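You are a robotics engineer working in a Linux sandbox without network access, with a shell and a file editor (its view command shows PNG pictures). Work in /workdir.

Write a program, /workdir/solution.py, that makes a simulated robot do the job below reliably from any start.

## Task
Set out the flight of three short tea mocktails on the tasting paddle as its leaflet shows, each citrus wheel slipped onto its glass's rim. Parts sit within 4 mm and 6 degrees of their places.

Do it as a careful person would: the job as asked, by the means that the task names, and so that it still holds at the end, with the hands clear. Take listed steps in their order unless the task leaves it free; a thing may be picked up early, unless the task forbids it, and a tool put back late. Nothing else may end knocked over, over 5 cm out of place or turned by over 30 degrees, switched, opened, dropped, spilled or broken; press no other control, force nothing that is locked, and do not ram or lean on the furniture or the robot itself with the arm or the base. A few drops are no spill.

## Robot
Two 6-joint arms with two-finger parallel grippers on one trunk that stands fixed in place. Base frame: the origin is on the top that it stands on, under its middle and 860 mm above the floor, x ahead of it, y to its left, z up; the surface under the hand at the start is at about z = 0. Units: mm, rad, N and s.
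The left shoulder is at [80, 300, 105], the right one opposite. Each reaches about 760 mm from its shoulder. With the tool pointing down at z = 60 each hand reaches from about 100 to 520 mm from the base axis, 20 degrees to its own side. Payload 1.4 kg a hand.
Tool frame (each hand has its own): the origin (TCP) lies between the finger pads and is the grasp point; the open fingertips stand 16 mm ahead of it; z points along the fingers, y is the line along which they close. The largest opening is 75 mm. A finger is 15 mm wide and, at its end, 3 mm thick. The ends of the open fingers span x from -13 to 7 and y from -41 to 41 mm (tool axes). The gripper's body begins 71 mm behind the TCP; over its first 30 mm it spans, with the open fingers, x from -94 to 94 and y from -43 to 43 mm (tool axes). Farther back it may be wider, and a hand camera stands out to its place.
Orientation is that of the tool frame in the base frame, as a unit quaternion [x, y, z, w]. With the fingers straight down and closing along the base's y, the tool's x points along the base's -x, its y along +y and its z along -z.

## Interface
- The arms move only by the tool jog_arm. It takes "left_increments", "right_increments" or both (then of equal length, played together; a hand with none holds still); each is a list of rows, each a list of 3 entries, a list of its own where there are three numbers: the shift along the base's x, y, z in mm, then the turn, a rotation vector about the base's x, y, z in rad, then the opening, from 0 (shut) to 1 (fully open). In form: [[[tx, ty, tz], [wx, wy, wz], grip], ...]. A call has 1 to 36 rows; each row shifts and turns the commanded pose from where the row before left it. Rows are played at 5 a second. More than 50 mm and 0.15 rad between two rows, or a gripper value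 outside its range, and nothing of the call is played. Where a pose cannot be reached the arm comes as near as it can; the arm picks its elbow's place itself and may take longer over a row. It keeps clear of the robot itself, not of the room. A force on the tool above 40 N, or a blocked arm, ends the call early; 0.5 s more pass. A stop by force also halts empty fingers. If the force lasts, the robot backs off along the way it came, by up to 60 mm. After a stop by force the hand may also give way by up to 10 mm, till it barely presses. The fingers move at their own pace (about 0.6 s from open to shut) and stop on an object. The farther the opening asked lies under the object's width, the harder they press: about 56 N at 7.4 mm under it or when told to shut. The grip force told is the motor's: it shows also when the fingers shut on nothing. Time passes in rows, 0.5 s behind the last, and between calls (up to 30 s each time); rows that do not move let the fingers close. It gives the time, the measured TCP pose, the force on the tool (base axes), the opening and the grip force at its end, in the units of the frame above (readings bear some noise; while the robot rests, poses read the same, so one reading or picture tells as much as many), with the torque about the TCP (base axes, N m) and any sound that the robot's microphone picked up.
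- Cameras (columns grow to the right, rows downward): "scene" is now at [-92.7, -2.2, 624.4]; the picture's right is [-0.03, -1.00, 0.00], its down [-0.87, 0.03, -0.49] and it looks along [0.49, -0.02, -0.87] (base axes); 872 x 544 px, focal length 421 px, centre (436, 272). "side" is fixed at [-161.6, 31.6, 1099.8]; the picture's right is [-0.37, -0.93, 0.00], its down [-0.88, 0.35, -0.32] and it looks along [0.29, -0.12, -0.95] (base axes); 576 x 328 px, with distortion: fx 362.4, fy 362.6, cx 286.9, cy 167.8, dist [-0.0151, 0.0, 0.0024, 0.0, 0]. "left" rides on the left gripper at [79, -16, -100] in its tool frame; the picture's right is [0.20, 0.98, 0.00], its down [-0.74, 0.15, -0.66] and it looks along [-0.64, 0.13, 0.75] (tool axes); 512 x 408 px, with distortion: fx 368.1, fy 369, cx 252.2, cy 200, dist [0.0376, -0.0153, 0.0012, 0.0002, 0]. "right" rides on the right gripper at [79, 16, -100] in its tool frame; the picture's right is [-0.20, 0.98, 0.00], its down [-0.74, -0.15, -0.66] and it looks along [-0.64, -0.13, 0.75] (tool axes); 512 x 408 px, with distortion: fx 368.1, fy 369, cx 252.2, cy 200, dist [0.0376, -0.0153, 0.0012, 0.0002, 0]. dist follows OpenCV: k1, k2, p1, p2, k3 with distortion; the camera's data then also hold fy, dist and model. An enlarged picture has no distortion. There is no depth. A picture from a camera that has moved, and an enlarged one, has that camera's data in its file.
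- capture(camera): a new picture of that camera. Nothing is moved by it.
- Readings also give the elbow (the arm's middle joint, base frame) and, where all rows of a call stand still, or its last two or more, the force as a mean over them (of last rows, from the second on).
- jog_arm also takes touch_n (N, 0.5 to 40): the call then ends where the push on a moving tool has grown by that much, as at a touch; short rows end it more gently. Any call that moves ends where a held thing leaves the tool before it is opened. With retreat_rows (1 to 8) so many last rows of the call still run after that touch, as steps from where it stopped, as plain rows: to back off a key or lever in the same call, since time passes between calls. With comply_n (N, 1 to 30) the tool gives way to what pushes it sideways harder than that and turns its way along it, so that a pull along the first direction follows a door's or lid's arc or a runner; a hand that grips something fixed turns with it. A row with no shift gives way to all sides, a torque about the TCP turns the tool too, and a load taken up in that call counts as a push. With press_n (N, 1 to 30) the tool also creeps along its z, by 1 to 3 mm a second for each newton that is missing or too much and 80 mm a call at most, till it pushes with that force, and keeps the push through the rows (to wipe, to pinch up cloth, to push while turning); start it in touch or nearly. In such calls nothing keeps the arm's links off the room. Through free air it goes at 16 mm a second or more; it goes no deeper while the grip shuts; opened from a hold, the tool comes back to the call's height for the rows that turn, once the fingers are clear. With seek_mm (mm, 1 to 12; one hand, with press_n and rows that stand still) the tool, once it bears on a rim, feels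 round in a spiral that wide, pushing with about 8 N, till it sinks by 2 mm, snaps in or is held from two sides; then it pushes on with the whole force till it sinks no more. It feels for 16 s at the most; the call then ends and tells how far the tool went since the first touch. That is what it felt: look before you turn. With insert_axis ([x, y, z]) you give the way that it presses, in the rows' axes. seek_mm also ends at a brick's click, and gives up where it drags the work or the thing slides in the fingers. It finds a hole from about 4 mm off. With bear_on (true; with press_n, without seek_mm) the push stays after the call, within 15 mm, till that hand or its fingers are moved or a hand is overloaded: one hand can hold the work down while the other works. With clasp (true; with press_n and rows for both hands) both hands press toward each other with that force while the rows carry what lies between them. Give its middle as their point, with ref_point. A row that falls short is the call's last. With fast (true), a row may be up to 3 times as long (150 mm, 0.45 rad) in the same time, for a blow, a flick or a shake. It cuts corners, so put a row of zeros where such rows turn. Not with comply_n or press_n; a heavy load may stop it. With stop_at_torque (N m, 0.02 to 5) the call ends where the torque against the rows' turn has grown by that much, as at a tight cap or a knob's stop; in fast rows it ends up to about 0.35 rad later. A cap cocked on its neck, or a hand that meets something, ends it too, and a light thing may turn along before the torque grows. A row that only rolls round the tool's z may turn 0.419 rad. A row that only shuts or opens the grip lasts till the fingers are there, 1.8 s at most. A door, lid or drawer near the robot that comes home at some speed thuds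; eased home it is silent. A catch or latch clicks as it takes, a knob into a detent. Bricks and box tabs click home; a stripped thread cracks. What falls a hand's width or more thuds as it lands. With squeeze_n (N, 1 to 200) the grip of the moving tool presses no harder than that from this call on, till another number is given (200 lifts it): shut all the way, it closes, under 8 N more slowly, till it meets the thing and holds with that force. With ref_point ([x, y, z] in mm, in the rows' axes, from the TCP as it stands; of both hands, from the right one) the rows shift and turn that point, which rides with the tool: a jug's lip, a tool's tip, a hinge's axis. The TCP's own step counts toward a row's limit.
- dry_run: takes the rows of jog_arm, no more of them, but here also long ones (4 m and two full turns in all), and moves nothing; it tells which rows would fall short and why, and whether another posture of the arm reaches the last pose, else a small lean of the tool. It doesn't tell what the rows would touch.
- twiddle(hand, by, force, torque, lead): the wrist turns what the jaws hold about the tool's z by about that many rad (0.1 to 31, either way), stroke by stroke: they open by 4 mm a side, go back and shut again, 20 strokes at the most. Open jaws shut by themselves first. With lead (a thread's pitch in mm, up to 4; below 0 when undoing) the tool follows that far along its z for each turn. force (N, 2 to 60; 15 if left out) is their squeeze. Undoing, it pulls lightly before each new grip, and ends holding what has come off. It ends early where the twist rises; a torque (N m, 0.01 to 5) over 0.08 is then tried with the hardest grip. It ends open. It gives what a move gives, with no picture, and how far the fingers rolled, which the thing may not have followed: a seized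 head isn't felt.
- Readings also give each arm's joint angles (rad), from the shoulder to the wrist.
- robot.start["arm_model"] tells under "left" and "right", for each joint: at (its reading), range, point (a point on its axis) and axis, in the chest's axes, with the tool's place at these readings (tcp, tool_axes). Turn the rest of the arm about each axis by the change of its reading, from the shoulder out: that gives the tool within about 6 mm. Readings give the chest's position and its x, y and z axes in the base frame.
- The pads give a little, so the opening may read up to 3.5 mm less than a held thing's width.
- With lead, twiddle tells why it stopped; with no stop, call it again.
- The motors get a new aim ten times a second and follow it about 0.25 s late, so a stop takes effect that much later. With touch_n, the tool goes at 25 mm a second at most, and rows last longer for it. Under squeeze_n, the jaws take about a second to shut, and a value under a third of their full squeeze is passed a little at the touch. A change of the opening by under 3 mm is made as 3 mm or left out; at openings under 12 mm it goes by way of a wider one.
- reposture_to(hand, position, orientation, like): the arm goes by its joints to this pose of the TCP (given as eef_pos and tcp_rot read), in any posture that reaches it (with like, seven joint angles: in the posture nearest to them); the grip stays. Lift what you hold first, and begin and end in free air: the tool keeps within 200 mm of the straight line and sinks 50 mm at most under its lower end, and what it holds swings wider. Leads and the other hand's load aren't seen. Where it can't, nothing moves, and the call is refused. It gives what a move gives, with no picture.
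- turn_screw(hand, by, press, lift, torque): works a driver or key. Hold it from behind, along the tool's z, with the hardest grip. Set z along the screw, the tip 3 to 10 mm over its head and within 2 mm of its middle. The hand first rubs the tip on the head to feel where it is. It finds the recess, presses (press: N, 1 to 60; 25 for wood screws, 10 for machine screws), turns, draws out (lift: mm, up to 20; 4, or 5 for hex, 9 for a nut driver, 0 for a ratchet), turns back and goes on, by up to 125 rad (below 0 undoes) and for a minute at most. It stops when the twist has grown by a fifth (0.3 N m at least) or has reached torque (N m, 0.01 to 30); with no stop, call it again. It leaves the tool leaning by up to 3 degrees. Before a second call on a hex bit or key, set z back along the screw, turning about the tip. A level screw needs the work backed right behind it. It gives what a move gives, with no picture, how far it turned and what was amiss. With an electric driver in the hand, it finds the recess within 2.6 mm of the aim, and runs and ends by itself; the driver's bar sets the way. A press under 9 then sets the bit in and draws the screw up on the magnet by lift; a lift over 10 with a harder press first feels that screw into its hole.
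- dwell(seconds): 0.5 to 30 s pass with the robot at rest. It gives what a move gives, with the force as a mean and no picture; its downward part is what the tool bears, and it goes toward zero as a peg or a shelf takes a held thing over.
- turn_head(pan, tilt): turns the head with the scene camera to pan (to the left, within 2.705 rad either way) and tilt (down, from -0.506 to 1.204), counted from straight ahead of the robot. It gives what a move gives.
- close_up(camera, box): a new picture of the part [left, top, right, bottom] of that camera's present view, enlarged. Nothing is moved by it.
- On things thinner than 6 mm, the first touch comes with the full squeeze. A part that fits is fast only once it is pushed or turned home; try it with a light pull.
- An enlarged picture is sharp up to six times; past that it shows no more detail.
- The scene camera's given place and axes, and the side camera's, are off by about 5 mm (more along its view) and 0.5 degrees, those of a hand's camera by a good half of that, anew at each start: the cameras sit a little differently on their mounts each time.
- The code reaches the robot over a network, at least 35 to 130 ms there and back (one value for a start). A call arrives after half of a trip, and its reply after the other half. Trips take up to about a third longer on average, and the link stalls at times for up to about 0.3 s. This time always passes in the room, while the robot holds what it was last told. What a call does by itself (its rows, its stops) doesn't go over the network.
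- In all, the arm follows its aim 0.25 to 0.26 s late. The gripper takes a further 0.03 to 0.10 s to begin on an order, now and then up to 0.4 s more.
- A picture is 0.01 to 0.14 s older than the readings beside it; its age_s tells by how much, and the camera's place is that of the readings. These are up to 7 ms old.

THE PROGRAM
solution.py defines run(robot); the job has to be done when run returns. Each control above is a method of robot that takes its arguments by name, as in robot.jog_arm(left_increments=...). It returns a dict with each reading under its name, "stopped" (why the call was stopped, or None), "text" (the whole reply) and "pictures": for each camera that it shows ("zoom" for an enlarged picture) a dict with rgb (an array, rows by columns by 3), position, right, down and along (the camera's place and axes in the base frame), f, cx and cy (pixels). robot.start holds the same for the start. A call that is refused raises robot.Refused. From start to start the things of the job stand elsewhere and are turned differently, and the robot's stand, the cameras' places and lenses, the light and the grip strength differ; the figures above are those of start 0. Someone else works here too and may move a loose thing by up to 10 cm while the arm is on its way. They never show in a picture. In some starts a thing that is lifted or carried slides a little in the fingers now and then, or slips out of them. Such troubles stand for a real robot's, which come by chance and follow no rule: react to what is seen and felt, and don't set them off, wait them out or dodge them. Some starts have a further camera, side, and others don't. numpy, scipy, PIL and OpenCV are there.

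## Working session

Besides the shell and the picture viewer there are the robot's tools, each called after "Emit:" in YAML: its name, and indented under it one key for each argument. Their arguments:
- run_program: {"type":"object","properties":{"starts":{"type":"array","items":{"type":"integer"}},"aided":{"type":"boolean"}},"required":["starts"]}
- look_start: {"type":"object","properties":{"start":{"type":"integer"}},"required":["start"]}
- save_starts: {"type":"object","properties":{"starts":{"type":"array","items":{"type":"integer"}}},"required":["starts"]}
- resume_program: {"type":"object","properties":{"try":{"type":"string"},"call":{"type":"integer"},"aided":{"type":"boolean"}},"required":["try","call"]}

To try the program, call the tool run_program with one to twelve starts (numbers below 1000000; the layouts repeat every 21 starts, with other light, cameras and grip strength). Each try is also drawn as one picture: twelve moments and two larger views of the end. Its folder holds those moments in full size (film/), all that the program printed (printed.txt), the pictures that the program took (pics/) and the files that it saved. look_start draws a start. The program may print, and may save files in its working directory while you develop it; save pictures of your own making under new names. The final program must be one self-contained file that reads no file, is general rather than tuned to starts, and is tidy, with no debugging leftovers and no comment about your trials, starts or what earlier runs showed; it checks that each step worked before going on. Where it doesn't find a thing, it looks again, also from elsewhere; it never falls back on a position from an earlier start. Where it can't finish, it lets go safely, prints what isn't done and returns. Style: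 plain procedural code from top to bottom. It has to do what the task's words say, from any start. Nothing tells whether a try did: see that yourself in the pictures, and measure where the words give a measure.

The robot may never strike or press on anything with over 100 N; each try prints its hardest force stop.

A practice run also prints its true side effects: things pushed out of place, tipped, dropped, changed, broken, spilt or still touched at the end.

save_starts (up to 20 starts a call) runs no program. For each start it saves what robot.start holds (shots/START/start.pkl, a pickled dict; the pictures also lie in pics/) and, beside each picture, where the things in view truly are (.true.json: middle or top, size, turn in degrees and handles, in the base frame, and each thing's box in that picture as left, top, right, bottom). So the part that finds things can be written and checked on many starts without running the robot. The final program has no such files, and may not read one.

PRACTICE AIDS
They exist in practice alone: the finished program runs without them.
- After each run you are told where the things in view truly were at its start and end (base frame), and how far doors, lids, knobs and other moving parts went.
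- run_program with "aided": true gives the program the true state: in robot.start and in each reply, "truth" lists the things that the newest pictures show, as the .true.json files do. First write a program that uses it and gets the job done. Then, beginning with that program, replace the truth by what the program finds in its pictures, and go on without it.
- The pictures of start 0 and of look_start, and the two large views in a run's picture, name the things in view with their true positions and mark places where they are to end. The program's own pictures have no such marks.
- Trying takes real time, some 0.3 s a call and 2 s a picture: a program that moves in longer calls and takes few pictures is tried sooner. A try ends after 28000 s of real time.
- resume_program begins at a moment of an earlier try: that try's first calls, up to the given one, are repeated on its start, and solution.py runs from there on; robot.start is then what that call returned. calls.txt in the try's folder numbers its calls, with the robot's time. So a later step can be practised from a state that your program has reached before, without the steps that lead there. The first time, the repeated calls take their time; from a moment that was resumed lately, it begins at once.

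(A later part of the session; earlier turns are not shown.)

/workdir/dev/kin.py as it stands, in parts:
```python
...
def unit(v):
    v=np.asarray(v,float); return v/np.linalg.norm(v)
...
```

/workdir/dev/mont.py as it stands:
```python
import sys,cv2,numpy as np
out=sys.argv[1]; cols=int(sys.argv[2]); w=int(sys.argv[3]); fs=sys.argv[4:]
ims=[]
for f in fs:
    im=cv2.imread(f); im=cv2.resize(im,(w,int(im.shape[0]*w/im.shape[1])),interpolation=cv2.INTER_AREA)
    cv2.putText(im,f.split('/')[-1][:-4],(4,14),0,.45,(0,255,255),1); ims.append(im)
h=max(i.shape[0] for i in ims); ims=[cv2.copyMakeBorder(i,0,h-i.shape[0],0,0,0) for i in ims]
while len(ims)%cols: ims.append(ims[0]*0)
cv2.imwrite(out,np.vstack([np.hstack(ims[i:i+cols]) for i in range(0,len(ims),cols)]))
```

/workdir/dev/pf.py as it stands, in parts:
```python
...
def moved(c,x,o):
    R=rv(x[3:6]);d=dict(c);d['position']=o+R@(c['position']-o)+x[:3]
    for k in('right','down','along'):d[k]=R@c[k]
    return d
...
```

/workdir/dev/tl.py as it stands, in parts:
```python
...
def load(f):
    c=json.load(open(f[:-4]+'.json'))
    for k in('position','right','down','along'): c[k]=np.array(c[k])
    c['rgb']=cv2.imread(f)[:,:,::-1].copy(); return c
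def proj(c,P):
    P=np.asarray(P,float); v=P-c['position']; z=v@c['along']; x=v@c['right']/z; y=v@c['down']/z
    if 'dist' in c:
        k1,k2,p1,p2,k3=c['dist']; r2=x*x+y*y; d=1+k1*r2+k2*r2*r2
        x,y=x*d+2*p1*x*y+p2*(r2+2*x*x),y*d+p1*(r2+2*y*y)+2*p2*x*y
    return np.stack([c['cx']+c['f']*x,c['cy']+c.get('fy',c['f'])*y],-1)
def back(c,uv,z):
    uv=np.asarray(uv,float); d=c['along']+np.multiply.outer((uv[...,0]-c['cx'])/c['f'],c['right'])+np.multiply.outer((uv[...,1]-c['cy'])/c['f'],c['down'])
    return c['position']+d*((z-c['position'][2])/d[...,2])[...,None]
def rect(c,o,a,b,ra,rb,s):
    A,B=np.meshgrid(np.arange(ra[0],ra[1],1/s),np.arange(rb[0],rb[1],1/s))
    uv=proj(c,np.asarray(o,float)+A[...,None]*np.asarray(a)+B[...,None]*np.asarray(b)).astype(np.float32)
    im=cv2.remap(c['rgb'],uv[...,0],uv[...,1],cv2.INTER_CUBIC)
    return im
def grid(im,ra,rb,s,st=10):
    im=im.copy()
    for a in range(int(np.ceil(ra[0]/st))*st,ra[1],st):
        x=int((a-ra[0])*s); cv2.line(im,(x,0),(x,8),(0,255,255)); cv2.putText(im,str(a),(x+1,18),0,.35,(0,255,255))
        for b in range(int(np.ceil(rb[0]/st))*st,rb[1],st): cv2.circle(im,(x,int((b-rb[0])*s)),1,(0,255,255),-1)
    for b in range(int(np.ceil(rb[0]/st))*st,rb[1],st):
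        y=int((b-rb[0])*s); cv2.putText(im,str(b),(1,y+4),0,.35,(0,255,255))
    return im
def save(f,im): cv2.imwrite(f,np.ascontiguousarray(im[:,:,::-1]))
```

Emit:
run_program:
  starts: [0]
  aided: true

```text
start 0: the program ran to its end; ended at 39 s after 27 calls; force stops 0; side effects: none; picture: runs/007_start0/film.png
truly, at the start (base frame, mm): tasting paddle middle [332.0, -9.0, 9.0], turned -92.0 degrees; small tulip glass middle [400.0, 229.0, 45.0], turned -12.0 degrees; ice ball middle [319.0, 243.0, 15.0], turned 102.0 degrees; orange wheel middle [335.0, -280.0, 27.0], turned -88.0 degrees; red mocktail flask middle [66.0, -104.0, 49.0], turned 22.0 degrees; red name card middle [460.0, 15.0, 26.0], turned -90.0 degrees; small tulip glass middle [317.0, 351.0, 45.0], turned -83.0 degrees; ice ball middle [382.0, 454.0, 15.0], turned -25.0 degrees; lemon wheel middle [219.0, -285.0, 27.0], turned -88.0 degrees; yellow mocktail flask middle [268.0, -449.0, 49.0], turned 3.0 degrees; yellow name card middle [459.0, -61.0, 26.0], turned -90.0 degrees; small tulip glass middle [398.0, 318.0, 45.0], turned -80.0 degrees; ice ball middle [107.0, 103.0, 15.0], turned 100.0 degrees; lime wheel middle [277.0, -283.0, 27.0], turned -88.0 degrees; green mocktail flask middle [446.0, -297.0, 49.0], turned 177.0 degrees; green name card middle [460.0, 91.0, 26.0], turned -90.0 degrees
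truly, at the end (base frame, mm): tasting paddle middle [332.0, -9.0, 9.0], turned -92.0 degrees; small tulip glass middle [400.0, 229.0, 45.0], turned -12.0 degrees; ice ball middle [319.0, 243.0, 15.0], turned 102.0 degrees; orange wheel middle [335.0, -280.0, 27.0], turned -88.0 degrees; red mocktail flask middle [66.0, -104.0, 49.0], turned 22.0 degrees; red name card middle [460.0, 15.0, 26.0], turned -90.0 degrees; small tulip glass middle [317.0, 351.0, 45.0], turned -83.0 degrees; ice ball middle [382.0, 454.0, 15.0], turned -25.0 degrees; lemon wheel middle [219.0, -285.0, 27.0], turned -88.0 degrees; yellow mocktail flask middle [268.0, -449.0, 49.0], turned 3.0 degrees; yellow name card middle [459.0, -61.0, 26.0], turned -90.0 degrees; small tulip glass middle [398.0, 318.0, 45.0], turned -80.0 degrees; ice ball middle [107.0, 103.0, 15.0], turned 100.0 degrees; lime wheel middle [277.0, -283.0, 27.0], turned -88.0 degrees; green mocktail flask middle [446.0, -297.0, 49.0], turned 177.0 degrees; green name card middle [460.0, 91.0, 26.0], turned -90.0 degrees
```

```bash
cd /workdir; python3 dev/mont.py tmp/a.png 3 512 $(ls runs/007_start0/pics/*zoom.png runs/007_start0/pics/0[1-9]*_left.png); ls runs/007_start0/pics/*zoom.png
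```

```text
runs/007_start0/pics/006_zoom.png
runs/007_start0/pics/012_zoom.png
runs/007_start0/pics/021_zoom.png
runs/007_start0/pics/027_zoom.png
runs/007_start0/pics/033_zoom.png
```

View /workdir/tmp/a.png

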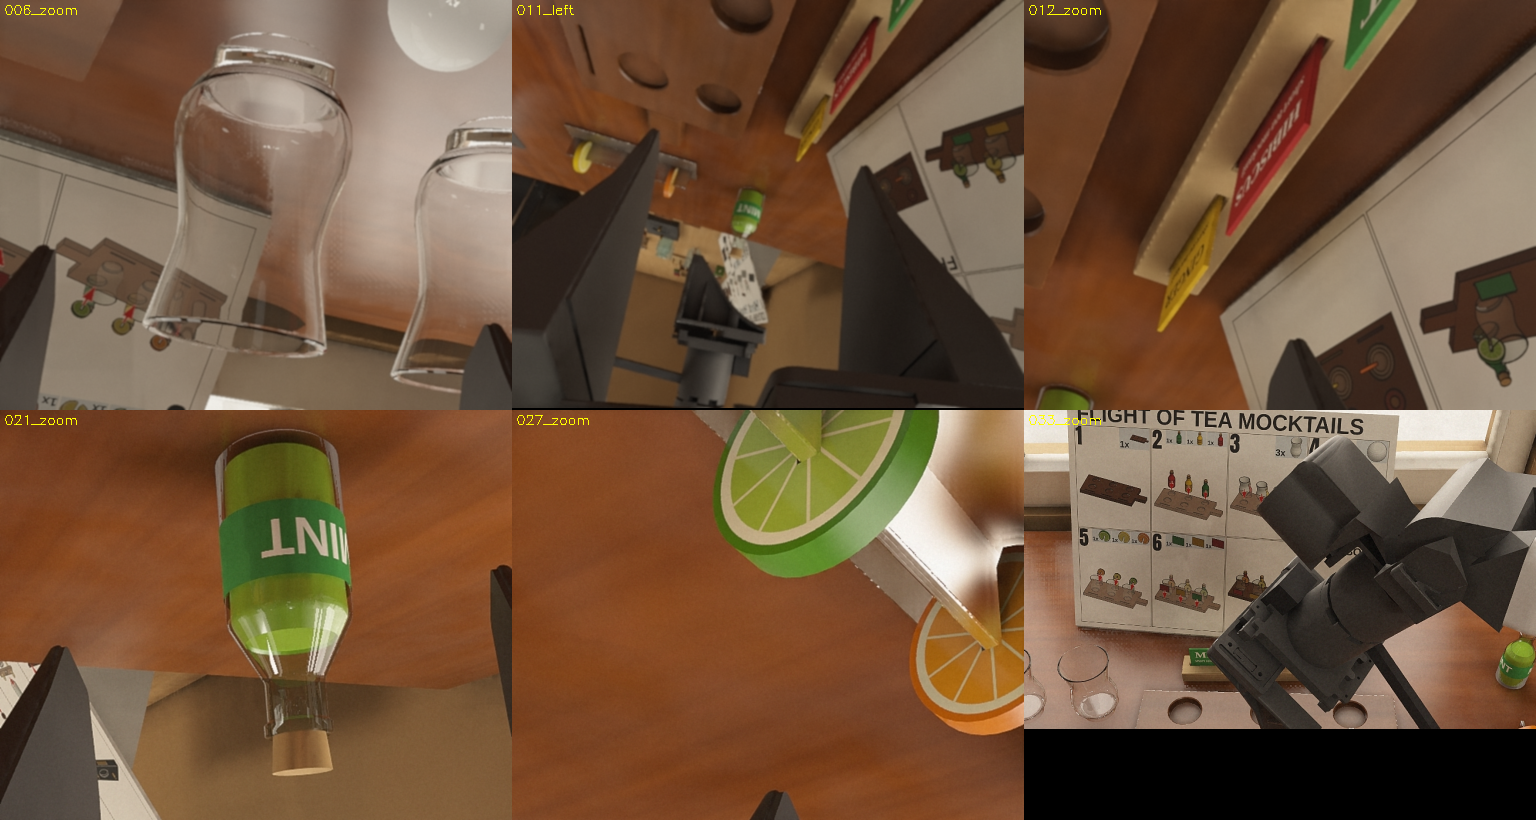

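```bash
cd /workdir; cat > tmp/g.py <<'E'
import sys; sys.path.insert(0,'dev')
from pf import *
np.set_printoptions(suppress=True,linewidth=200,precision=2)
from scipy.optimize import least_squares
def align(c,P,uv,extra=None):
    o=c['position']
    x=least_squares(lambda x:np.r_[(proj(moved(c,x,o),P)-uv).ravel(),x[:3]/8,x[3:]/.06],np.zeros(6)).x
    return moved(c,x,o)
ims=[]
for f,o,H,uv in(('006',[400,229,0],90,[[276,52],[235,337]]),('021',[446,-297,0],97,[[275,42],[303,359]])):
    c=load(f'runs/007_start0/pics/{f}_zoom.png');o=np.array(o,float)
    c=align(c,np.array([o,o+[0,0,H]]),np.array(uv));print(c['position']-o)
    a=unit(np.cross(o-c['position'],[0,0,1]));ra,rb=(-35,35),(-105,15)
    ims.append(grid(rect(c,o,a,[0,0,-1],ra,rb,6),ra,rb,6))
c=load('runs/005_start0/pics/017_zoom.png')
o=back(c,[510,422],27.5);y=np.radians(-88);ra,rb=(-35,35),(-30,30)
i1=grid(rect(c,o,[np.cos(y),np.sin(y),0],[0,0,-1],ra,rb,6),ra,rb,6)
c=load('runs/002_start0/pics/006_zoom.png');i2=cv2.resize(c['rgb'][188:248,430:500],(420,360),interpolation=cv2.INTER_CUBIC)
ims.append(np.vstack([i1,np.clip(i2*1.6,0,255).astype('u1')]))
save('tmp/a.png',np.hstack(ims))
# leaflet
c=load('runs/002_start0/pics/003_zoom.png')
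B=back(c,[[257,459],[651,486]],3);print(B,np.linalg.norm(B[0]-B[1]))
for z in(200,220,240,260,280):
    T=back(c,[[250,168],[677,187]],z);print(z,T.ravel(),np.linalg.norm(T[0]-T[1]))
c=load('runs/005_start0/pics/018_zoom.png');print(back(c,[[28,234],[858,234],[21,321],[862,321]],18), back(c,[[30,358]],0),back(c,[[50,194],[260,194],[336,194]],46))
c=load('runs/005_start0/pics/013_scene.png');print(back(c,[[199,280],[309,280],[203,252],[308,252]],14),back(c,[[401,405],[478,405],[439,367]],10))
E
python3 tmp/g.py
```

```text
[-224.02  -75.06  122.87]
[-121.06  177.84  114.14]
[[ 544.53  292.26    3.  ]
 [ 504.72 -133.17    3.  ]] 427.2916343325747
200 [ 832.58  325.48  200.    785.2  -174.08  200.  ] 501.7981002943284
220 [ 792.14  310.97  220.    746.87 -166.32  220.  ] 479.4263615384511
240 [ 751.7   296.46  240.    708.54 -158.56  240.  ] 457.05462278257374
260 [ 711.26  281.95  260.    670.21 -150.79  260.  ] 434.68288402669634
280 [ 670.82  267.44  280.    631.89 -143.03  280.  ] 412.311145270819
[[ 482.51  131.96   18.  ]
 [ 482.63 -102.9    18.  ]
 [ 450.49  131.51   18.  ]
 [ 450.6  -102.15   18.  ]] [[453.09 131.83   0.  ]] [[470.15 120.94  46.  ]
 [470.18  63.79  46.  ]
 [470.19  43.11  46.  ]]
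[[198.99 380.4   14.  ]
 [199.08 203.95  14.  ]
 [250.61 386.94  14.  ]
 [250.7  212.68  14.  ]] [[  6.03  49.31  10.  ]
 [  6.08 -58.86  10.  ]
 [ 59.77  -4.22  10.  ]]
```

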